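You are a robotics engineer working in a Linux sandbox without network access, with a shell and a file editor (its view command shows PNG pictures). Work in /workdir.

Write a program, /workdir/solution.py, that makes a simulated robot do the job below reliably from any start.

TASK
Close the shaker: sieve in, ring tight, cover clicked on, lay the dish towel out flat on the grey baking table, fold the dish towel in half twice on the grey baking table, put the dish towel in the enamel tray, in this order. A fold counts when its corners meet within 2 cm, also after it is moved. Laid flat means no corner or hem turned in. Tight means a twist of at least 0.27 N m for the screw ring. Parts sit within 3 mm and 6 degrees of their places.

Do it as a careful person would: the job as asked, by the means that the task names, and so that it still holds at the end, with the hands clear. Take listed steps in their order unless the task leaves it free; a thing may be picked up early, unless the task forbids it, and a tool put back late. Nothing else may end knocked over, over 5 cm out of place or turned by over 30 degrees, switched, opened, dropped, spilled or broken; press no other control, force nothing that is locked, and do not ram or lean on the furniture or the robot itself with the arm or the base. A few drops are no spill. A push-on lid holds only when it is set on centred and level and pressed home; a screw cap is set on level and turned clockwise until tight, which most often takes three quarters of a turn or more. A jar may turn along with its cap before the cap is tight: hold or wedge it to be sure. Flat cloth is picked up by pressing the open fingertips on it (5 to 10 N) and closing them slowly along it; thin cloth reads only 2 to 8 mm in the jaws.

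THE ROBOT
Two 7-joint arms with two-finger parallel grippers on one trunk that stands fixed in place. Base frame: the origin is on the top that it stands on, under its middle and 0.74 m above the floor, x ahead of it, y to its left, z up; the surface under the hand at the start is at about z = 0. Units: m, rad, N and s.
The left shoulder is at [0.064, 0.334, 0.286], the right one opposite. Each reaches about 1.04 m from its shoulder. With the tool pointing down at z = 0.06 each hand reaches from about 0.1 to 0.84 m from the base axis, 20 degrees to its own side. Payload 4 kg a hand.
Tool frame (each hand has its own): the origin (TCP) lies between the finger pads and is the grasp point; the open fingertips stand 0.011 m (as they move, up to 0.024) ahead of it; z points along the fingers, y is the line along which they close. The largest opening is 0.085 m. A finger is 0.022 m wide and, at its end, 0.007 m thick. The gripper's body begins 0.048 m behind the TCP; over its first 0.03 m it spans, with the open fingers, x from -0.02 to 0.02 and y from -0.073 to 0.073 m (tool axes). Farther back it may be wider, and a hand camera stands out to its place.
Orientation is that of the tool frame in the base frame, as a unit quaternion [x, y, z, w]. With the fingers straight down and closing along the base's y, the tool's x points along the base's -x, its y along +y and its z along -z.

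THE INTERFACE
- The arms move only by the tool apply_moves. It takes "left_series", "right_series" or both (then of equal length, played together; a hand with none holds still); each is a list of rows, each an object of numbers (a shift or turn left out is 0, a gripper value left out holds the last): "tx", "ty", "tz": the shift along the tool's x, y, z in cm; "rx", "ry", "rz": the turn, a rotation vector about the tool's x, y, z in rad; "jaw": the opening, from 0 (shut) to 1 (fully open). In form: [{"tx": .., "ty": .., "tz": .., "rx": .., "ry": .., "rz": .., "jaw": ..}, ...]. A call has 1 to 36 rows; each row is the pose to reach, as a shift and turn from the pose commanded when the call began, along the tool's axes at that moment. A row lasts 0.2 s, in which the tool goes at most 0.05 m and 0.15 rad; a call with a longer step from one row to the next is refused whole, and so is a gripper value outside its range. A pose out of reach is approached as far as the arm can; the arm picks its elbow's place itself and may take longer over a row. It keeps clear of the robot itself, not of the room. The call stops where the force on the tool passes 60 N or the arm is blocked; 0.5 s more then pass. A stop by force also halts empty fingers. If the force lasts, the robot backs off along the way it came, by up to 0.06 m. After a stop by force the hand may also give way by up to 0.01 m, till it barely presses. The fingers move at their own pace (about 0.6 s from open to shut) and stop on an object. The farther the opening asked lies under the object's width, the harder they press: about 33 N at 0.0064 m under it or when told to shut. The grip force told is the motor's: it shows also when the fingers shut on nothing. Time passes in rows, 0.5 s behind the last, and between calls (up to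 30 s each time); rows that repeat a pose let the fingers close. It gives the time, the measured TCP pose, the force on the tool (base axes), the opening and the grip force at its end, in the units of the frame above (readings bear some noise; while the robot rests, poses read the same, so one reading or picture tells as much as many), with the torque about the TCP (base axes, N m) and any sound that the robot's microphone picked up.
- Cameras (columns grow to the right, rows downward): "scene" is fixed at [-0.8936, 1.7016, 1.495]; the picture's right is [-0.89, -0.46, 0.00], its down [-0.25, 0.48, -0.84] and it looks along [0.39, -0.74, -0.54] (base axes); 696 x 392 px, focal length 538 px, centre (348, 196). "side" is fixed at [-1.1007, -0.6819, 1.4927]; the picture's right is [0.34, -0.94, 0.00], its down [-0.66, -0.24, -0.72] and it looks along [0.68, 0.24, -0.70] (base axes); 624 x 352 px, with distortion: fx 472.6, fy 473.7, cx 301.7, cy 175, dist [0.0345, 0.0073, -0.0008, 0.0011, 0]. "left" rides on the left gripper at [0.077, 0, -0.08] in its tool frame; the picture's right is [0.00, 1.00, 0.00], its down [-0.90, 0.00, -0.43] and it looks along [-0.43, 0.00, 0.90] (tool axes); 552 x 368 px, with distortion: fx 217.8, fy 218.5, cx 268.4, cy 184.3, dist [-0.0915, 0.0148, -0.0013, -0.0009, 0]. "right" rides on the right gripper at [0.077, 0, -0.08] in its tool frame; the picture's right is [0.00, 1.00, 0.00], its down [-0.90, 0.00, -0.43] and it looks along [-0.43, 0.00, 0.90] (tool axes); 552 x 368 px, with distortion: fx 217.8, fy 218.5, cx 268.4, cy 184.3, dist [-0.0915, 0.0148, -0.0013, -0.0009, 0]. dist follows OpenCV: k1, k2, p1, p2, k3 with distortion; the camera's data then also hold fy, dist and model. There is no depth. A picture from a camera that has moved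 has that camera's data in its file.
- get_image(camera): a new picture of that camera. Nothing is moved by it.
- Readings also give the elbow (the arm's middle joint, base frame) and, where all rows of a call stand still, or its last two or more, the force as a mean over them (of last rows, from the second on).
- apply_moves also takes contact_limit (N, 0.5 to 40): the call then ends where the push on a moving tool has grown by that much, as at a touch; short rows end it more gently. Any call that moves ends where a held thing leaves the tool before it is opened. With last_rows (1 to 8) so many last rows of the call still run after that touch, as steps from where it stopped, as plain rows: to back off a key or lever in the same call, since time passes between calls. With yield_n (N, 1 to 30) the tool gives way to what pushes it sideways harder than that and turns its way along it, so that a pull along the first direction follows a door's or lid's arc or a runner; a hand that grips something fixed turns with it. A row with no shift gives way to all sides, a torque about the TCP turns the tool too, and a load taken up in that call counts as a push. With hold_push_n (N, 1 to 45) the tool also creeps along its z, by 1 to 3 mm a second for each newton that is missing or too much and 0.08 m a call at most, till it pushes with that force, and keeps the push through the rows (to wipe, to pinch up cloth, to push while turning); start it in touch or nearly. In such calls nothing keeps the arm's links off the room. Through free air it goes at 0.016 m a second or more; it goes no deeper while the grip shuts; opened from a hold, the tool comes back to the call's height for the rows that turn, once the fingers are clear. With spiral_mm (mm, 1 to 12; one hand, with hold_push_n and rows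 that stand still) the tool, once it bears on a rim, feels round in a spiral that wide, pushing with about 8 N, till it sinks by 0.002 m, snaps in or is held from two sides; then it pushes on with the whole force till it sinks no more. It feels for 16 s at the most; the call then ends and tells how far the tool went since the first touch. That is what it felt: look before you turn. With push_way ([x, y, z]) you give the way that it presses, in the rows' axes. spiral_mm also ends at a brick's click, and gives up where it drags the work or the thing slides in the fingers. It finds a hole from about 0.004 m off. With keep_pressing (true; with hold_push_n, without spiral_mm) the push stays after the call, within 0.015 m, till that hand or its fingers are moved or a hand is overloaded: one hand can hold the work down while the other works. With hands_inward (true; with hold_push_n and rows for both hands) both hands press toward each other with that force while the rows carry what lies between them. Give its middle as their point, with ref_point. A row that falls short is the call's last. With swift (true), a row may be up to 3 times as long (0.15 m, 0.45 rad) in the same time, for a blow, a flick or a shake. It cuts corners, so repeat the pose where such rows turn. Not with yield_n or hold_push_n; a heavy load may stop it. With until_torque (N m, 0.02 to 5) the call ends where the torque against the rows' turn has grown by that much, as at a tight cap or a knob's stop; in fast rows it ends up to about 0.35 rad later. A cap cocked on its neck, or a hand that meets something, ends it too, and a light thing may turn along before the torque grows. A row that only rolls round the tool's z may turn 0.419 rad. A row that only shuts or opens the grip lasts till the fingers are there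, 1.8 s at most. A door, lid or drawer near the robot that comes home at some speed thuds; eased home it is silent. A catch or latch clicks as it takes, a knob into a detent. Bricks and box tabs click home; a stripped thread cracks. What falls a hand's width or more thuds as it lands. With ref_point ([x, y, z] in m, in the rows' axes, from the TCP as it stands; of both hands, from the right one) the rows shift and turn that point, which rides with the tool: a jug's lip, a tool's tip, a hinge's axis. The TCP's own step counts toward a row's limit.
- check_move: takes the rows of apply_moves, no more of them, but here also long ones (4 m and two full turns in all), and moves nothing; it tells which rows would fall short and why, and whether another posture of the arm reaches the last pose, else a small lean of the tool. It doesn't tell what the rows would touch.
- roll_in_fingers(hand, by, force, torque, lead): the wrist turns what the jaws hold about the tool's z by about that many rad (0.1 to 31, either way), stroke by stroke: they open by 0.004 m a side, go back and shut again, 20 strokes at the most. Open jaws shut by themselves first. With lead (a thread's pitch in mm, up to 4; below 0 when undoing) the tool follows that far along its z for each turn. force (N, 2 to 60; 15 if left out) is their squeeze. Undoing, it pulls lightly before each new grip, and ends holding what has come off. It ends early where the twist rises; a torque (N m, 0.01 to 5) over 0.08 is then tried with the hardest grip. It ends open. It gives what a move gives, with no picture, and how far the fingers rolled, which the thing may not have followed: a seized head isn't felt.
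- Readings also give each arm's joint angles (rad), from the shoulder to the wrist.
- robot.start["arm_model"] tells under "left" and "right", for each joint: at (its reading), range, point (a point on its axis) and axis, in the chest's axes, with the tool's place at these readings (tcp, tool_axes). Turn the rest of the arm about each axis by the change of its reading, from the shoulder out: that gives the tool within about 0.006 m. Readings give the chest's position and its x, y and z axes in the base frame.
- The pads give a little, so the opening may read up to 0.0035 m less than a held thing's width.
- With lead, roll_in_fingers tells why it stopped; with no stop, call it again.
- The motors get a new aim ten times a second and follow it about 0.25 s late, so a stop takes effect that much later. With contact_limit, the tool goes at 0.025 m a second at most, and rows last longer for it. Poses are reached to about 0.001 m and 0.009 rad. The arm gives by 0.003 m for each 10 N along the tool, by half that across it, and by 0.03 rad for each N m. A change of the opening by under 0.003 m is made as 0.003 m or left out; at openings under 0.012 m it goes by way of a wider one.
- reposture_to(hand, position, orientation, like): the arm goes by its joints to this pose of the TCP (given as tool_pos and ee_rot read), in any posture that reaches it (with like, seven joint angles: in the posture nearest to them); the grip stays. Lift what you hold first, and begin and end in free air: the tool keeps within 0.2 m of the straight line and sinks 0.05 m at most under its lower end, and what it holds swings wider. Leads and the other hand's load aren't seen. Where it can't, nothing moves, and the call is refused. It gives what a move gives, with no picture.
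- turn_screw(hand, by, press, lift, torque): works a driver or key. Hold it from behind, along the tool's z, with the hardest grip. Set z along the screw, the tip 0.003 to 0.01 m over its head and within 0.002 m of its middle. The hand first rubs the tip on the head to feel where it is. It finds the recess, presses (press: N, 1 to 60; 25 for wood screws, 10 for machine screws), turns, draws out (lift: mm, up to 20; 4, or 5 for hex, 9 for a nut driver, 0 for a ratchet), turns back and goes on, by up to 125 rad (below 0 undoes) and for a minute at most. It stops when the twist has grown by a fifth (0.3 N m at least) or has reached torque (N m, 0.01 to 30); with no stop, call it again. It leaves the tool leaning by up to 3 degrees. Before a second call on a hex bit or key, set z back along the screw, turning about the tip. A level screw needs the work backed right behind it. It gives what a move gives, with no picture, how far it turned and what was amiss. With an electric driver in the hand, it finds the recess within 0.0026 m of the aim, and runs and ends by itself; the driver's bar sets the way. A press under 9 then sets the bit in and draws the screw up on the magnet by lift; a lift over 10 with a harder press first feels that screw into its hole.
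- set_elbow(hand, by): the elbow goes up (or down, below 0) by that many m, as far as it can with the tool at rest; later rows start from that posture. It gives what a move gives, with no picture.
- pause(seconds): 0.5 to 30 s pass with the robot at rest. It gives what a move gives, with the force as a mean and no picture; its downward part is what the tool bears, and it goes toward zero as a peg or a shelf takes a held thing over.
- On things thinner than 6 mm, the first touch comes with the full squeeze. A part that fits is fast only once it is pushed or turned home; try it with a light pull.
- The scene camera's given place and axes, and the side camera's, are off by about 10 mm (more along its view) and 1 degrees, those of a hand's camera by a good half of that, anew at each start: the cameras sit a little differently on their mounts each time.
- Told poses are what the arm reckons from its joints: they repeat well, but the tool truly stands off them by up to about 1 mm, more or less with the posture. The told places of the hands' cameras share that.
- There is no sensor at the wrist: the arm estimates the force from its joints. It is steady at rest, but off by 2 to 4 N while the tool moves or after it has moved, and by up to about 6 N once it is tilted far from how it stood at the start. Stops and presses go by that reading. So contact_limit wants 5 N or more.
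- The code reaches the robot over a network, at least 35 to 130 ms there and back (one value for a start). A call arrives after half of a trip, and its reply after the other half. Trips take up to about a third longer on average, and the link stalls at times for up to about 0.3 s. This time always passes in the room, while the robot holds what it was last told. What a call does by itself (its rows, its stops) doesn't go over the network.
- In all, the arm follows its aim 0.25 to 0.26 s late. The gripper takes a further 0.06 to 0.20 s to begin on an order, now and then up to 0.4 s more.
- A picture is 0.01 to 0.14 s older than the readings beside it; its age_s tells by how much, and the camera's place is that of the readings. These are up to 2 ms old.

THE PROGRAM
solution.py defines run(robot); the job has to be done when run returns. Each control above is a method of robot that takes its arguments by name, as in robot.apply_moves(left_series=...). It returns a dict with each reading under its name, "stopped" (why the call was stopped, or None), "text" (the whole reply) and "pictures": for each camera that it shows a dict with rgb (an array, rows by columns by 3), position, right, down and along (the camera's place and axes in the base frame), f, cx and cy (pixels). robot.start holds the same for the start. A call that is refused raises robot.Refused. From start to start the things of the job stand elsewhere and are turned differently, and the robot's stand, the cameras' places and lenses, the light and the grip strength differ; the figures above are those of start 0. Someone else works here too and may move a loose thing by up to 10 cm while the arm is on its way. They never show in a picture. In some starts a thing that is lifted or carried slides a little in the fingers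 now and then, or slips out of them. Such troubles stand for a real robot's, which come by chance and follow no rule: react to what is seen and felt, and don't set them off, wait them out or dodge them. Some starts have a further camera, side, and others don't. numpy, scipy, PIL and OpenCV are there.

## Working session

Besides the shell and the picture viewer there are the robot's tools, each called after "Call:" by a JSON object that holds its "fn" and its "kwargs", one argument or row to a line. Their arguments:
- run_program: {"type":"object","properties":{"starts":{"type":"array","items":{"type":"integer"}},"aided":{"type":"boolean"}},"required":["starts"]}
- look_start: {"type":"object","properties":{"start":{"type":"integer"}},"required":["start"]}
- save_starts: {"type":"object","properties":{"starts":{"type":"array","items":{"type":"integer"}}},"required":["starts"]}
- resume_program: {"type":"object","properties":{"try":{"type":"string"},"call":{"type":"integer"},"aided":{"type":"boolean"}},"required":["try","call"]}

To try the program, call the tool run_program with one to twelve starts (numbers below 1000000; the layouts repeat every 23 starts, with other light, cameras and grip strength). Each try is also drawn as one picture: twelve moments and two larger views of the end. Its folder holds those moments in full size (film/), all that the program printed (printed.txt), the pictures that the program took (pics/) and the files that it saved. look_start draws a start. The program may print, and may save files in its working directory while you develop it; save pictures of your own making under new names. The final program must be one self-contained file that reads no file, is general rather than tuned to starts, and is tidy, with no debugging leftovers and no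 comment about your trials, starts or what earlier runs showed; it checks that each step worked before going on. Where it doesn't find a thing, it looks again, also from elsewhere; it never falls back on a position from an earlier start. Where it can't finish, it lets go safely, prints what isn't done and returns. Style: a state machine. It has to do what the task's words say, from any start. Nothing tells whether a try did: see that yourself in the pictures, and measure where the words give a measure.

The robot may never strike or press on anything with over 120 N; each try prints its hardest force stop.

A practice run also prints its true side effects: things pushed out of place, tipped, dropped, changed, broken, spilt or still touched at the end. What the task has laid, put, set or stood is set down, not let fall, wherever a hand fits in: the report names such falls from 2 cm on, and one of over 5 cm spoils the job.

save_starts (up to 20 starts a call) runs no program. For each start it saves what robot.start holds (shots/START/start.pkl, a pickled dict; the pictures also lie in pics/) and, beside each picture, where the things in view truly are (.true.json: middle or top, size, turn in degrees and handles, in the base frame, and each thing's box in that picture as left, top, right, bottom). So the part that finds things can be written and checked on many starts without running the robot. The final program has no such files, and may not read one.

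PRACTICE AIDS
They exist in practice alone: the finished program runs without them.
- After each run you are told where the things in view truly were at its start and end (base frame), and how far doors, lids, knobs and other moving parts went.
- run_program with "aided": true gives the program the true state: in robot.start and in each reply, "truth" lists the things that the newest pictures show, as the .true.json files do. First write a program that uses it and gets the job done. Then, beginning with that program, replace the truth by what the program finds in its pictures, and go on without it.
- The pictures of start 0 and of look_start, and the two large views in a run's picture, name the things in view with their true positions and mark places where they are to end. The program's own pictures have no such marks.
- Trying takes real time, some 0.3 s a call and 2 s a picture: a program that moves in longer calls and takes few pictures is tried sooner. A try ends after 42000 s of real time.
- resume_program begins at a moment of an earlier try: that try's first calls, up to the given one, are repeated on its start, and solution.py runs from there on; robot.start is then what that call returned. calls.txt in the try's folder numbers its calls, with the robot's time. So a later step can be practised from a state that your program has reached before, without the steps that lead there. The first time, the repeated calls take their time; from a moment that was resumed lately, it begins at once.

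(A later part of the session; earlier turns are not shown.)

```bash
cd /workdir; cat src/b_view.py src/c_parts.py
```

```text
# ---------------------------------------------------------------- pictures

class Camera:
    """What is learnt about a camera: its offset from the told pose (own axes) and how it renders grey."""

    def __init__(self):
        self.mount, self.grey = np.zeros(6), None


class View:
    """One picture, with its geometry and its colours relative to the grey table."""

    def __init__(self, picture, camera, tool=None, load=None):
        self.camera, self.tool, self.load = camera, tool, load
        self.told = np.array(picture['position'], float)
        self.told_axes = Rot.from_matrix(np.column_stack([picture[k] for k in ('right', 'down', 'along')])).as_matrix()
        self.focal = vec(picture['f'], picture.get('fy', picture['f']))
        self.centre = vec(picture['cx'], picture['cy'])
        self.dist = np.array(picture.get('dist', np.zeros(5)), float)
        rgb = picture['rgb'].astype(np.float32)
        level = rgb.mean(axis=2)
        bright = (level >= np.median(level)) & (rgb.max(axis=2) < 250)
        if camera.grey is None:
            camera.grey = np.median(rgb[bright] / level[bright, None], axis=0)
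        self.rgb = rgb / (camera.grey * np.median(level[bright])).astype(np.float32)
        red, green, blue = cv2.split(cv2.GaussianBlur(self.rgb, (0, 0), 0.6))
        self.level = (red + green + blue) / 3
        self.redness = np.log((red + 0.06) / (green + 0.06))
        self.yellowness = np.log((green + 0.06) / (blue + 0.06))
        self.colour = cv2.merge([self.level, 1.5 * (red - green), 1.5 * (green - blue)])

    @property
    def place(self):
        return self.told + self.told_axes @ self.camera.mount[:3]

    @property
    def axes(self):
        return self.told_axes @ turned(self.camera.mount[3:])

    def project(self, points):
        local = (points - self.place) @ self.axes
        flat = local[..., :2] / np.maximum(local[..., 2:], 1e-3)
        x, y = np.moveaxis(flat / np.maximum(norm(flat) / 2, 1)[..., None], -1, 0)
        k1, k2, p1, p2, k3 = self.dist
        r2 = x * x + y * y
        scale = 1 + r2 * (k1 + r2 * (k2 + r2 * k3))
        return np.stack([x * scale + 2 * p1 * x * y + p2 * (r2 + 2 * x * x),
                         y * scale + 2 * p2 * x * y + p1 * (r2 + 2 * y * y)], axis=-1) * self.focal + self.centre

    def rays(self, pixels):
        matrix = np.array([[self.focal[0], 0, self.centre[0]], [0, self.focal[1], self.centre[1]], [0, 0, 1]])
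        flat = cv2.undistortPoints(np.array(pixels, float).reshape(-1, 1, 2), matrix, self.dist).reshape(-1, 2)
        return unit(np.c_[flat, np.ones(len(flat))] @ self.axes.T)

    def on_plane(self, pixels, height):
        rays = self.rays(pixels)
        return self.place + rays * ((height - self.place[2]) / np.minimum(rays[:, 2:], -1e-3))

    def clear(self, solids=(), margin=3):
        """1 where the picture is hidden neither by the hand's fingers and load nor by the hull of one of the solids."""
        mask = np.ones(self.level.shape, np.uint8)
        solids = list(solids)
        if self.tool is not None:
            position, axes, width = self.tool
            tip, half = tip_ahead(width), width / 2
            sections = [(0.011, half, half + 0.008, tip), (0.011, half, half + 0.012, tip - 0.036),
                        (0.019, half - 0.006, half + 0.03, tip - 0.042), (0.02, 0, 0.075, -0.055)]
            solids += [] if self.load is None else [position + self.load @ axes.T]
            for side in (-1, 1):
                rims = [[(x * s, y * side, z) for s in (-1, 1) for y in (inner, outer)] for x, inner, outer, z in sections]
                solids += [position + np.array(a + b) @ axes.T for a, b in zip(rims, rims[1:])]
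        for solid in solids:
            cv2.fillConvexPoly(mask, cv2.convexHull(np.round(self.project(solid)).astype(np.int32)), 0)
        return cv2.erode(mask, np.ones((2 * margin + 1,) * 2), borderValue=0).astype(np.float32)


def sample(image, pixels):
    """Values of an image at an array of pixel positions of any shape; 0 outside."""
    flat = pixels.reshape(-1, 2).astype(np.float32)
    grid = np.resize(flat, (-(-len(flat) // 1024), 1024, 2))
    values = cv2.remap(image, grid[..., 0], grid[..., 1], cv2.INTER_LINEAR)
    return values.reshape(-1, *image.shape[2:])[:len(flat)].reshape(pixels.shape[:-1] + image.shape[2:])


def blobs(mask, least=1):
    """The connected parts of a mask, largest first."""
    _, labels, stats, _ = cv2.connectedComponentsWithStats(mask.astype(np.uint8))
    return [labels == i + 1 for i in np.argsort(-stats[1:, cv2.CC_STAT_AREA]) if stats[i + 1, cv2.CC_STAT_AREA] >= least]


def pixels_of(mask):
    return np.argwhere(mask)[:, ::-1].astype(float)


def edge_normals(view, points, along):
    """Pixels of points on a curve, and the curve's normals in the picture (to the right of `along`, seen from above)."""
    pixels = view.project(points)
    tangent = unit(view.project(points + along * 0.0005) - pixels)
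    return pixels, np.stack([-tangent[..., 1], tangent[..., 0]], axis=-1)


def nearest_edges(image, pixels, normals, reach):
    """Offset along each normal to the best edge within reach, and its contrast. In a
    one-channel image only edges count that fall along the normal."""
    steps = np.arange(-reach - 1, reach + 1.01, 0.25)
    profile = sample(image, pixels[:, None] + steps[:, None] * normals[:, None])
    fall = profile[:, :-6] - profile[:, 6:]
    contrast, steps = norm(fall) if fall.ndim == 3 else fall, steps[3:-3]
    peak = np.pad((contrast[:, 1:-1] >= contrast[:, :-2]) & (contrast[:, 1:-1] > contrast[:, 2:]), ((0, 0), (1, 1)))
    best = np.argmax(peak * contrast * np.exp(-(steps / reach) ** 2), axis=1).clip(1, len(steps) - 2)
    before, top, after = (contrast[np.arange(len(best)), best + i] for i in (-1, 0, 1))
    shift = np.clip((before - after) / np.minimum(2 * (before - 2 * top + after), -1e-6), -0.5, 0.5)
    return steps[best] + 0.25 * shift, top * peak[np.arange(len(best)), best]


def fit_outline(guess, outline, sights, reaches, prior, faint=0.05):
    """Fit a model's outline to the edges in pictures.

    outline(values, view) gives points, tangents and which of them show; sights are (view, image, clear mask);
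    prior(values) gives further residuals. Returns the values and the share of the outline found in place."""
    values = np.array(guess, float)
    for reach in reaches:
        found, shown = [], 0
        for view, image, clear in sights:
            points, along, shows = outline(values, view)
            pixels, normals = edge_normals(view, points, along)
            offset, contrast = nearest_edges(image, pixels, normals, reach)
            shows = shows & (sample(clear, pixels) > 0.9)
            weight = np.sqrt(np.clip(contrast / (3 * faint), 0, 1)) * (contrast > faint) * shows
            found.append((view, pixels + normals * offset[:, None], normals, weight))
            shown += shows.sum()

        def misses(v):
            return np.concatenate([((view.project(outline(v, view)[0]) - edge) * normals).sum(axis=1) * weight
                                   for view, edge, normals, weight in found])

        scale = 0.25 * reach
        values = least_squares(lambda v: np.r_[np.arcsinh(misses(v) / scale) * scale, prior(v)], values,
                               x_scale=0.01, max_nfev=12).x
    weights = np.concatenate([f[3] for f in found])
    return values, ((np.abs(misses(values)) < 0.8 * weights) & (weights > 0)).sum() / max(shown, 12)


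class Eyes:
    """Takes pictures with the hand cameras."""

    def __init__(self, arms):
        self.arms, self.cameras = arms, {h: Camera() for h in HANDS}

    def look(self, hand, load=None):
        """A new view; load is the outline of what the hand holds, as points in the tool's frame."""
        picture = self.arms.call('get_image', camera=hand)['pictures'][hand]
        keep(self.arms, hand, picture, self.cameras[hand])  # DEV
        return View(picture, self.cameras[hand], (self.arms.place(hand), self.arms.axes(hand), self.arms.width(hand)), load)

    def look_from(self, hand, position, axes, load=None):
        self.arms.travel(hand, position, axes, OPEN if load is None else None)
        return self.look(hand, load)


# ---------------------------------------------------------------- the board and the shaker's parts

BOARD_TOP = 0.012


class Board:
    """The wooden board under the shaker. Its outline also serves to calibrate the hand cameras."""

    def __init__(self, values):
        self.values = values
        self.centre, self.axes, self.half = vec(*values[:2], 0), turned(Z * values[2]), np.array(values[3:5])

    def beyond(self, points):
        """How far points lie outside the board (below 0: inside), and the way out."""
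        local = ((points - self.centre) @ self.axes)[..., :2]
        corner = 0.012
        excess = np.abs(local) - self.half + corner
        way = np.where((excess > 0).any(axis=-1, keepdims=True), unit(np.maximum(excess, 0)),
                       excess == excess.max(axis=-1, keepdims=True)) * np.sign(local)
        distance = norm(np.maximum(excess, 0)) + np.minimum(excess.max(axis=-1), 0) - corner
        return distance, way @ self.axes[:, :2].T

    def outline(self, view):
        points, tangents = [], []
        for quarter in range(4):
            out, along = (self.axes @ turned(Z * quarter * PI / 2)).T[:2]
            depth, span = self.half[quarter % 2], self.half[1 - quarter % 2] - 0.018
            middle = self.centre + out * depth
            height = 0.001 if (view.told - middle) @ out > 0 else BOARD_TOP - 0.001
            points.append(middle + Z * height + np.linspace(-span, span, 30)[:, None] * along)
            tangents.append(np.tile(along, (30, 1)))
        return np.concatenate(points), np.concatenate(tangents), np.ones(120, bool)

    @staticmethod
    def rough(view):
        """The board as the largest wood-coloured patch on the table, or None."""
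        wood = (view.yellowness > 0.3) & (view.redness > 0.08) & (view.redness < view.yellowness)
        for patch in blobs(cv2.morphologyEx(wood.astype(np.uint8), cv2.MORPH_OPEN, np.ones((3, 3))), 40)[:3]:
            points = view.on_plane(pixels_of(patch), BOARD_TOP)[:, :2].astype(np.float32)
            centre, size, angle = cv2.minAreaRect(points)
            if 0.1 < min(size) and max(size) < 0.35 and -0.1 < centre[0] < WALL_X and WALL_Y < centre[1] < 0.5:
                return Board(vec(*centre, math.radians(angle), size[0] / 2, size[1] / 2))
        return None


def calibrate(views, board=None):
    """Fit the mount of the views' camera, and the board unless it is given, to the board's outline."""
    camera = views[0].camera
    start = board or next((b for b in map(Board.rough, views) if b), None)
    if start is None:
        raise Failed('the board is not in view')

    def outline(values, view):
        camera.mount = values[:6]
        return Board(values[6:]).outline(view)

    def prior(values):
        return np.r_[values[:6] / ([0.01] * 3 + [0.02] * 3), (values[6:] - start.values) * (1e5 if board else 10)]

    sights = [(v, v.yellowness.clip(0, 0.5), v.clear(margin=12)) for v in views]
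    values, share = fit_outline(np.r_[camera.mount, start.values], outline, sights, (16, 8, 4, 2), prior, 0.06)
    sights = [(v, v.colour[..., 2].copy(), v.clear(margin=5)) for v in views]
    values, share = fit_outline(values, outline, sights, (2, 1.5), prior, 0.03)
    camera.mount = values[:6]
    say('calibrate', values, share)  # DEV
    if share < 0.5:
        camera.mount = np.zeros(6)
        raise Failed("the board's outline does not fit")
    return Board(values[6:])


class Part:
    """A round part. Its pose is the middle of its underside and its axis.

    rims: (radius, height) of the circles that show as edges; foot: radius it stands on;
    grip: (width, height of the fingertips); lands, seat: its underside's height over the can's, set on and driven home."""

    def __init__(self, name, radius, height, rims, foot, grip=None, lands=0, seat=0):
        self.name, self.radius, self.height, self.rims = name, radius, height, rims
        self.foot, self.grip, self.lands, self.seat = foot, grip, lands, seat

    def resting(self, board, points):
        """The poses in which the part lies at these places: on the board, on the table or across the edge."""
        beyond, way = board.beyond(points)
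        tilt = np.full(beyond.shape, 0.4)
        for _ in range(6):
            span = self.foot + (beyond - self.height / 2 * np.sin(tilt)) / np.cos(tilt)
            tilt = np.arcsin(np.clip(BOARD_TOP / np.maximum(span, 1e-3), 0, 0.6))
        tilt = np.where((beyond > 0) & (beyond < self.foot) & (self is not CAN), tilt, 0)[..., None]
        axis = Z * np.cos(tilt) + way * np.sin(tilt)
        height = np.where(beyond[..., None] <= 0, BOARD_TOP, self.foot * np.sin(tilt))
        return (points - axis * self.height / 2) * [1, 1, 0] + Z * height, axis

    def slack(self, board, base):
        """How far the height and the tilt of a resting part may differ from what its place suggests."""
        on_edge = -0.007 < board.beyond(base)[0] < self.foot + 0.005 and self is not CAN
        return (0.004, 0.15) if on_edge else (0.001, 0.003)

    def circle(self, base, axis, radius, height, count):
        """Points and tangents of a circle round the axis; base and axis may be arrays of poses."""
        first = unit(np.cross(Y, axis))[..., None, :]
        second = np.cross(axis[..., None, :], first)
        angles = np.linspace(0, 2 * PI, count, endpoint=False)[:, None]
        radial = first * np.cos(angles) + second * np.sin(angles)
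        return (base + axis * height)[..., None, :] + radial * radius, second * np.cos(angles) - first * np.sin(angles)

    def solid(self, base, axis):
        return np.concatenate([self.circle(base, axis, self.radius, h, 12)[0] for h in (0, self.height)])

    def outline(self, base, axis, view, count=48):
        """The part's rim; of two rims, what lies outside the other as the view sees it."""
        circles = [self.circle(base, axis, radius, height, count) for radius, height in self.rims]
        shows = [np.ones(points.shape[:-1], bool) for points, _ in circles]
        for own, other in ((0, 1), (1, 0)) if len(circles) == 2 else ():
            points, (radius, height) = circles[own][0], self.rims[other]
            sight = view.place - points
            rise = (height - self.rims[own][1]) / np.maximum((sight * axis[..., None, :]).sum(axis=-1), 1e-3)
            shows[own] = norm(points + sight * rise[..., None] - (base + axis * height)[..., None, :]) > radius + 0.0005
        return (*(np.concatenate(both, axis=-2) for both in zip(*circles)), np.concatenate(shows, axis=-1))

    def image(self, view):
        return view.colour[..., 1].copy() if self is RING else view.colour

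    def looks(self, base, axis, view):
        """How well the colours inside the outline suit the part, from 0 to 1."""
        radius = {RING: 0.026, CAN: 0.025}.get(self, 0.6 * self.rims[0][0])
        pixels = view.project(self.circle(base, axis, radius, self.height, 8)[0])
        red, yellow, level = (sample(image, pixels) for image in (view.redness, view.yellowness, view.level))
        if self is RING:
            return np.clip((red - np.maximum(yellow, 0) - 0.2) / 0.3, 0, 1).mean(axis=-1)
        suits = np.clip((0.35 - np.abs(yellow) - np.abs(red)) / 0.15, 0, 1)
        if self is COVER:
            suits = suits * np.clip((level - 0.4) / 0.5, 0, 1) * np.clip(1.3 - 6 * level.std(axis=-1), 0, 1)[..., None]
        if self is SIEVE:
            suits = suits * np.clip((1.3 - level) / 0.5, 0.2, 1) * np.clip(level / 0.15, 0, 1)
        return suits.mean(axis=-1)

    def evidence(self, bases, axes, views, solids=()):
        """For each pose, how well the pictures bear it out, from 0 to 1."""
        total = weight = 0
        for view in views:
            points, along, shows = self.outline(bases, axes, view, 20)
            pixels, normals = edge_normals(view, points, along)
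            shows = shows * sample(view.clear(solids), pixels)
            image = cv2.GaussianBlur(self.image(view), (0, 0), 0.8)
            fall = sample(image, pixels - 1.5 * normals) - sample(image, pixels + 1.5 * normals)
            contrast = np.maximum(fall, 0) if self is RING else norm(fall)
            total += (contrast / (contrast + 0.1) * shows).sum(axis=-1) * self.looks(bases, axes, view)
            weight += shows.sum(axis=-1)
        return total / (weight + 6)

    def fit(self, base, axis, views, solids=(), reaches=(3, 2, 1.5), slack=(0.005, 0.1)):
        """Refine a pose; slack is how far its height and its tilt may be off. Also tells the share of edges found."""
        def pose(values):
            return values[:3], unit(axis + vec(*values[3:] * 10, 0))

        def prior(values):
            return (values - np.r_[base, 0, 0]) / [0.02, 0.02, slack[0], slack[1] / 10, slack[1] / 10] * 2

        values, share = fit_outline(np.r_[base, 0, 0], lambda v, view: self.outline(*pose(v), view),
                                    [(v, self.image(v), v.clear(solids)) for v in views], reaches, prior)
        return (*pose(values), share)


CAN = Part('can', 0.028, 0.085, [(0.0263, 0.085)], 0.028)
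SIEVE = Part('sieve', 0.026, 0.019, [(0.02, 0.018), (0.026, 0.0073)], 0.023, (0.040, 0.0102), 0.079, 0.079)
RING = Part('ring', 0.0305, 0.015, [(0.0302, 0.0138)], 0.0305, (0.061, 0.002), 0.079, 0.075)
COVER = Part('cover', 0.0245, 0.013, [(0.0241, 0.0122)], 0.0245, (0.049, 0.0025), 0.0955, 0.0895)
PARTS = (SIEVE, RING, COVER)


def grid(centre, reach, step):
    offsets = np.arange(-reach, reach + step / 2, step)
    return np.stack(np.meshgrid(centre[0] + offsets, centre[1] + offsets, [0.0]), axis=-1).reshape(-1, 3)


def search(part, views, bases, axes, slack, solids=()):
    """The pose near one of these that the pictures bear out best, and how well, from 0 to 1."""
    likely = sum(part.looks(bases, axes, view) for view in views) > 0.3 * len(views)
    bases, axes, found = bases[likely], axes[likely], []
    scores = part.evidence(bases, axes, views, solids) if likely.any() else np.zeros(1)
    while len(found) < 4 and scores.max() > max([0.25] + [score for score, _ in found]):
        best = scores.argmax()
        base, axis, share = part.fit(bases[best], axes[best], views, solids, slack=slack(bases[best]))
        say('search', part.name, base, axis, 'score %.2f share %.2f' % (scores[best], share))  # DEV
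        found.append((scores[best] * share, (base, axis)))
        scores[norm(bases - bases[best]) < 0.015] = 0
    return max(found, key=lambda fit: fit[0], default=(0, None))
```

```bash
cd /workdir; cat src/e_sight.py src/z_main.py
```

```text
# ---------------------------------------------------------------- seeing the towel and the tray

LONG, SHORT = 0.49, 0.337       # the towel's sides
Tip = collections.namedtuple('Tip', 'place out angle')


def disc(radius):
    return cv2.getStructuringElement(cv2.MORPH_ELLIPSE, (2 * radius + 1,) * 2)


def dye(view):
    """How much of the towel's red each pixel shows; wood and enamel, which are yellow too, show none."""
    return view.redness - np.maximum(view.yellowness, 0) * 0.8


class Plan:
    """Views joined into a map of a level plane, with a pixel to the millimetre (rows along x, columns along y)."""

    def __init__(self, views, centre, reach, solids=(), height=0.002):
        self.origin = vec(centre[0] - reach[0], centre[1] - reach[1], height)
        cells = np.moveaxis(np.mgrid[:int(2000 * reach[0]), :int(2000 * reach[1])], 0, -1)
        points = self.world(cells)
        self.dye, self.level, self.yellow, best = (np.zeros(cells.shape[:2], np.float32) for _ in range(4))
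        for view in views:
            coarse = view.project(self.world(np.moveaxis(np.mgrid[1.5:len(cells):4, 1.5:cells.shape[1]:4], 0, -1)))
            pixels = cv2.resize(coarse.astype(np.float32), None, fx=4, fy=4)[:len(cells), :cells.shape[1]]
            pixels = np.pad(pixels, [(0, n - m) for n, m in zip(cells.shape, pixels.shape)], 'edge')
            sharpness = (sample(view.clear(solids, 4), pixels) > 0.99) * (view.place[2] - height) / norm(points - view.place) ** 3
            better = sharpness > best
            for target, image in ((self.dye, dye(view)), (self.level, view.level), (self.yellow, view.yellowness)):
                target[better] = sample(image, pixels)[better]
            best = np.maximum(best, sharpness)
        self.seen = best > 0

    def world(self, cells):
        return self.origin + np.concatenate([cells * 0.001, np.zeros(np.shape(cells)[:-1] + (1,))], axis=-1)

    def at(self, image, points):
        return sample(image.astype(np.float32), (points - self.origin)[..., 1::-1] * 1000)

    def grain(self, points, way):
        """How well the checks round these points run along and across a direction, from -1 to 1."""
        smooth = cv2.GaussianBlur(self.dye, (0, 0), 1.5)
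        slope = (cv2.Sobel(smooth, -1, 0, 1) + 1j * cv2.Sobel(smooth, -1, 1, 0)) * np.exp(-1j * heading(way))
        power = np.abs(slope) ** 2 * cv2.erode(self.seen.astype(np.uint8), disc(5))
        fit, misfit = (self.at(cv2.blur(power * wave(4 * np.angle(slope)), (36, 36)), points) for wave in (np.cos, np.sin))
        return fit / (np.hypot(fit, misfit) + 1e-3)

    def towel(self):
        """The cells that the towel covers: its checks, with the pale stripes between them closed."""
        dyed = self.dye > np.maximum(0.1, 0.45 * cv2.dilate(self.dye, disc(3)))
        dyed = cv2.morphologyEx(dyed.astype(np.uint8), cv2.MORPH_OPEN, np.ones((3, 3)))
        dyed &= cv2.dilate((self.dye > 0.45).astype(np.uint8), disc(16))
        patches = blobs(cv2.morphologyEx(dyed, cv2.MORPH_CLOSE, disc(9)), 6000)
        if not patches:
            raise Failed('the towel is not in view')
        return patches[0]


class Outline:
    """The edge of the towel on a plan, as points in order round it."""

    def __init__(self, plan):
        self.plan, self.mask = plan, plan.towel()
        cells = max(cv2.findContours(self.mask.astype(np.uint8), cv2.RETR_EXTERNAL, cv2.CHAIN_APPROX_NONE)[0], key=len)
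        self.area, cells = cv2.contourArea(cells) * 1e-6, cells[:, 0, ::-1]
        self.points = plan.world(cells) * [1, 1, 0]
        self.true = cv2.erode(plan.seen.astype(np.uint8), disc(4), borderValue=0)[tuple(cells.T)] > 0
        self.centre = plan.world(np.argwhere(self.mask).mean(axis=0)) * [1, 1, 0]

    def line(self, start, end):
        """The straight piece of edge near a stretch: a point on it, and its direction."""
        along = unit(end - start)
        offsets = self.points[self.true] - start
        near = (0 < offsets @ along) & (offsets @ along < norm(end - start)) & (np.abs(offsets @ np.cross(Z, along)) < 0.02)
        if near.sum() < 25:
            raise Failed("the towel's edge is not in view")
        dx, dy, x, y = cv2.fitLine((offsets[near, :2] * 1000).astype(np.float32), cv2.DIST_L1, 0, 0.01, 0.01).ravel()
        return start + vec(x, y, 0) / 1000, vec(dx, dy, 0) * np.sign(vec(dx, dy, 0) @ along)

    def corner(self, tip, first, second, stretch):
        """Where the edges that leave a tip in about these directions meet, as judged from a stretch of them."""
        for _ in range(2):
            (p, first), (q, second) = (self.line(tip + way * stretch[0], tip + way * stretch[1]) for way in (first, second))
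            if abs(first @ second) > 0.9:
                raise Failed('the towel has no corner there')
            tip = p + first * np.linalg.solve(np.c_[first[:2], -second[:2]], (q - p)[:2])[0]
        return tip

    def tips(self):
        """Where the outline comes to a point: the place, the way it points and its angle."""
        ring, found = gaussian_filter1d(self.points, 3, axis=0, mode='wrap'), []
        back, ahead = (unit(np.roll(ring, shift, axis=0) - ring) for shift in (26, -26))
        angles, out = np.arccos(np.clip((back * ahead).sum(axis=1), -1, 1)), -unit(back + ahead)
        convex = self.plan.at(self.mask, ring - out * 0.01) > self.plan.at(self.mask, ring + out * 0.01)
        angles[~convex | ~minimum_filter1d(self.true, 21, mode='wrap')] = PI
        for i in np.flatnonzero((angles == minimum_filter1d(angles, 51, mode='wrap')) & (angles < 2.5)):
            found.append(Tip(self.points[i], out[i], angles[i]))
        return found

    def long_hem(self, usable=bool):
        """The two tips that are likeliest to be the ends of an uncovered long hem; None if there are none."""
        found = []
        for first, second in itertools.combinations(filter(usable, self.tips()), 2):
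            way, length = second.place - first.place, norm(second.place - first.place)
            if LONG - 0.075 < length < LONG + 0.025:
                line, inside = first.place + np.linspace(0.08, 0.92, 16)[:, None] * way, unit(np.cross(Z, way))
                inside *= np.sign(inside @ (self.centre - first.place))
                straight = self.plan.grain(line + inside * 0.028, way).mean()
                bare = 1 - self.plan.at(self.mask, line - inside * 0.02).mean()
                blunt = sum(max(0, tip.angle - 1.75) for tip in (first, second))
                found.append((straight + 0.5 * bare - blunt - 6 * abs(length - LONG), first, second))
                say('hem', first.place, second.place, 'len %.3f straight %.2f bare %.2f blunt %.2f -> %.2f' % (length, straight, bare, blunt, found[-1][0]))  # DEV
        score, *ends = max(found, key=lambda hem: hem[0], default=[0])
        return ends if score > 0.25 else None

    def corners(self, stretch):
        """The corners of a four-sided towel, anticlockwise, beginning with a long side that runs toward +y or +x."""
        centre, size, angle = cv2.minAreaRect((self.points[:, :2] * 1000).astype(np.float32))
        along = turned(Z * (math.radians(angle) + PI / 2 * (size[1] > size[0])))[:, 0]
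        along *= np.sign(along @ (0.5, 1, 0))
        across = np.cross(Z, along)
        return np.array([self.corner((vec(*centre, 0) + along * a * max(size) / 2 + across * b * min(size) / 2) / 1000,
                                     -along * a, -across * b, stretch) for a, b in ((-1, -1), (1, -1), (1, 1), (-1, 1))])

    def bluntness(self, corners):
        return np.array([norm(self.points - corner).min() for corner in corners])

    def rectangle(self, long, short, slack, stretch=(0.022, 0.11)):
        """The corners, if the towel is a straight-sided rectangle of this size within the slack; else None."""
        try:
            corners = self.corners(stretch)
        except Failed:
            return None
        sides = np.roll(corners, -1, axis=0) - corners
        points = self.points[self.true & (norm(self.points[:, None] - corners).min(axis=1) > 0.05)]
        bulge = np.abs(np.einsum('psk,sk->ps', points[:, None] - corners, unit(np.cross(Z, sides)))).min(axis=1).max()
        skew = abs(norm(corners[0] - corners[2]) - norm(corners[1] - corners[3]))
        say('RECT', mm(corners[:, :2]), 'sides', mm(norm(sides)), 'bulge', mm(bulge), 'skew', mm(skew), 'blunt', mm(self.bluntness(corners)))  # DEV
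        return corners if max(*np.abs(norm(sides) - (long, short) * 2), bulge, skew / 2) < slack else None

    def middle(self, start, end):
        """The point of the edge halfway between two corners."""
        halfway = (start + end) / 2
        point, along = self.line(halfway - unit(end - start) * 0.07, halfway + unit(end - start) * 0.07)
        return point + along * ((halfway - point) @ along)


class Tray:
    """The enamel tray, found as a rectangle of its size that is creamier than the table."""

    HALF, RIM = vec(0.155, 0.125), 0.028

    def __init__(self, views):
        plan, cell = Plan(views, (0.2, -0.62), (0.264, 0.3), height=self.RIM), 3
        cream = np.clip((cv2.blur(plan.yellow, (5, 5)) - np.percentile(plan.yellow[plan.seen], 40)) / 0.025 - 1, -1, 1)
        votes = (cream * (plan.seen & ~cv2.dilate((plan.dye > 0.15).astype(np.uint8), disc(12)).astype(bool)))[::cell, ::cell]
        grid, fits = np.moveaxis(np.mgrid[-80:81, -80:81], 0, -1) * cell * 0.001, []
        for yaw in np.radians(np.arange(-90, 90, 2)):
            beyond = (np.abs(grid @ turned(Z * yaw)[:2, :2]) - self.HALF).max(axis=-1)
            band = (np.clip(-beyond / 0.002, -1, 1) * (np.abs(beyond) < 0.03)).astype(np.float32)
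            score = cv2.filter2D(votes, -1, band, borderType=cv2.BORDER_CONSTANT) / np.abs(band).sum()
            fits.append((score.max(), yaw, np.array(np.unravel_index(score.argmax(), score.shape))))
        score, yaw, place = max(fits, key=lambda fit: fit[0])
        self.centre, self.axes = plan.world(place * cell) * [1, 1, 0], turned(Z * yaw)
        say('TRAY', self.centre, round(math.degrees(yaw)), float(score))  # DEV
        if score < 0.45:
            raise Failed('the tray is not in view')

    def beyond(self, points):
        """How far points lie outside the rim (below 0: inside)."""
        return (np.abs((points - self.centre) @ self.axes)[..., :2] - self.HALF).max(axis=-1)


def red_patch(view, solids=()):
    """Where the towel lies as one view shows it, as points of the table; None if it does not show."""
    red = cv2.morphologyEx(((dye(view) > 0.45) * view.clear(solids)).astype(np.uint8), cv2.MORPH_OPEN, np.ones((2, 2)))
    for patch in blobs(cv2.morphologyEx(red, cv2.MORPH_CLOSE, disc(6)), 300)[:2]:
        points = view.on_plane(pixels_of(patch), 0.02) * [1, 1, 0]
        x, y, _ = np.median(points, axis=0)
        if -0.07 < x < WALL_X and WALL_Y < y < 0.47:
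            return points
    return None


# ---------------------------------------------------------------- the state machine

State = collections.namedtuple('State', 'action step visits on_failure')


class Job:
    """Each state does one thing and names the next. A failure leads, by way of free hands, to the state's fallback."""

    STEPS = ('sieve in', 'ring tight', 'cover clicked on', 'towel laid flat', 'first fold', 'second fold', 'towel in the tray')

    def __init__(self, robot):
        self.arms = Arms(robot)
        self.eyes = Eyes(self.arms)
        self.shaker = Shaker(self.arms, self.eyes)
        self.spreading = self.folding = None
        self.outline = self.corners = self.hem = self.tray = None   # what was last seen
        self.wiped, self.visits = False, collections.Counter()
        self.states = {
            'look round': State(self.look_round, 0, 3, 'look round'),
            'sieve': State(self.sieve, 0, 4, 'sieve'),
            'ring': State(self.ring, 1, 4, 'ring'),
            'cover': State(self.cover, 2, 4, 'cover'),
            'turn to towel': State(self.turn_to_towel, 3, 3, 'turn to towel'),
            'untangle': State(self.untangle, 3, 6, 'inspect'),
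            'inspect': State(self.inspect, 3, 36, 'untangle'),
            'spread': State(self.spread, 3, 12, 'inspect'),
            'inspect corners': State(self.inspect_corners, 3, 20, 'inspect'),
            'wipe': State(self.wipe, 3, 10, 'inspect'),
            'first fold': State(self.first_fold, 4, 6, 'inspect'),
            'inspect half': State(self.inspect_half, 4, 10, 'inspect'),
            'second fold': State(self.second_fold, 5, 8, 'inspect half'),
            'find tray': State(self.find_tray, 6, 8, 'find tray'),
            'inspect quarter': State(self.inspect_quarter, 5, 10, 'inspect'),
            'put away': State(self.put_away, 6, 8, 'find tray'),
            'inspect tray': State(self.inspect_tray, 6, 4, 'inspect'),
        }

    def run(self, name='look round'):
        while name != 'done':
            state = self.states[name]
            self.visits[name] += 1
            say('STATE', name, 'call', self.arms.calls, 't', self.arms.reading['time'])  # DEV
            if name in getattr(self, 'stop', ()) or self.arms.reading['time'] > getattr(self, 'until', 1e9): return  # DEV
            if self.visits[name] > state.visits:
                return print('Not done:', ', '.join(self.STEPS[state.step:]))
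            try:
                name = state.action()
            except Failed as trouble:
                print(f'{name}: {trouble}')
                say('FAILED', name, trouble)  # DEV
                self.free_hands()
                name = state.on_failure
        print('Done:', ', '.join(self.STEPS))

    def free_hands(self):
        for _ in range(3):
            try:
                return self.spreading.let_go() if self.spreading else self.shaker.recover()
            except Failed as trouble:
                print(f'letting go: {trouble}')
                say('FAILED letting go', trouble)  # DEV

    # -- the shaker

    def look_round(self):
        self.shaker.prepare()
        return 'sieve'

    def sieve(self):
        self.shaker.put_sieve_in()
        return 'ring'

    def ring(self):
        self.shaker.screw_ring_on()
        return 'cover'

    def cover(self):
        self.shaker.click_cover_on()
        ring = RING.solid(self.shaker.can + Z * RING.seat, Z)
        self.spreading, self.folding = (kind(self.arms, self.eyes, self.shaker.board, [ring]) for kind in (Spreading, Folding))
        return 'turn to towel'

    # -- laying the towel flat

    def turn_to_towel(self):
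        self.spreading.take_posture()
        return 'untangle'

    def untangle(self):
        self.wiped = False
        self.spreading.untangle(filter(self.spreading.clear, self.outline.tips()) if self.outline else ())
        return 'inspect'

    def inspect(self):
        self.outline = None
        self.outline = self.spreading.survey()
        self.corners = self.outline.rectangle(LONG, SHORT, 0.025, stretch=(0.06, 0.28))
        if self.corners is not None and self.spreading.in_place(self.corners):
            return 'inspect corners'
        self.hem = self.outline.long_hem(self.spreading.clear)
        return 'spread' if self.hem else 'untangle'

    def inspect_corners(self):
        """A corner turned under is brought on top by spreading, there wiped open, and flattened by spreading from it."""
        missing = self.outline.bluntness(self.corners)
        if missing.max() > 0.012 and not self.wiped:
            return 'wipe'
        raised = self.spreading.raised(self.corners) if missing.max() < 0.012 else missing
        allowed = vec(0.016, 0.018, 0.018, 0.018) + 0.002 * max(0, self.visits['spread'] - 3)
        if missing.max() < 0.012 and (raised < allowed).all() and self.outline.rectangle(LONG, SHORT, 0.017) is not None:
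            return 'first fold'
        tips = [Tip(corner - out * gap, out, PI / 2) for corner, out, gap in zip(self.corners, outward(self.corners), missing)]
        need = np.where(missing < 0.012, raised, -missing)
        self.hem = tips[:2] if need[:2] @ abs(need[:2]) > need[2:] @ abs(need[2:]) else tips[2:]
        return 'spread'

    def spread(self):
        self.wiped = False
        self.spreading.spread(self.hem, self.outline.centre)
        return 'inspect'

    def wipe(self):
        self.wiped = True
        for corner, out, missing in zip(self.corners, outward(self.corners), self.outline.bluntness(self.corners)):
            if missing > 0.012:
                self.spreading.wipe(corner, out, missing)
        return 'inspect'

    # -- folding it and putting it away

    def first_fold(self):
        self.folding.first_fold(self.outline, self.corners)
        return 'inspect half'

    def see_packet(self, long, short, height):
        self.outline = self.folding.survey(height)
        self.corners = self.outline.rectangle(long, short, 0.019)
        if self.corners is None:
            raise Failed('the corners do not meet')

    def inspect_half(self):
        self.see_packet(SHORT, LONG / 2, 0.004)
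        return 'second fold'

    def second_fold(self):
        self.folding.second_fold(self.outline, self.corners)
        return 'find tray'

    def find_tray(self):
        self.tray = self.folding.find_tray()
        return 'inspect quarter'

    def inspect_quarter(self):
        self.see_packet(LONG / 2, SHORT / 2, 0.008)
        return 'put away'

    def put_away(self):
        self.folding.put_away(self.corners, self.tray)
        return 'inspect tray'

    def inspect_tray(self):
        if not self.folding.lies_in(self.tray):
            raise Failed('the towel does not lie inside the tray')
        return 'done'


def run(robot):
    Job(robot).run()
```

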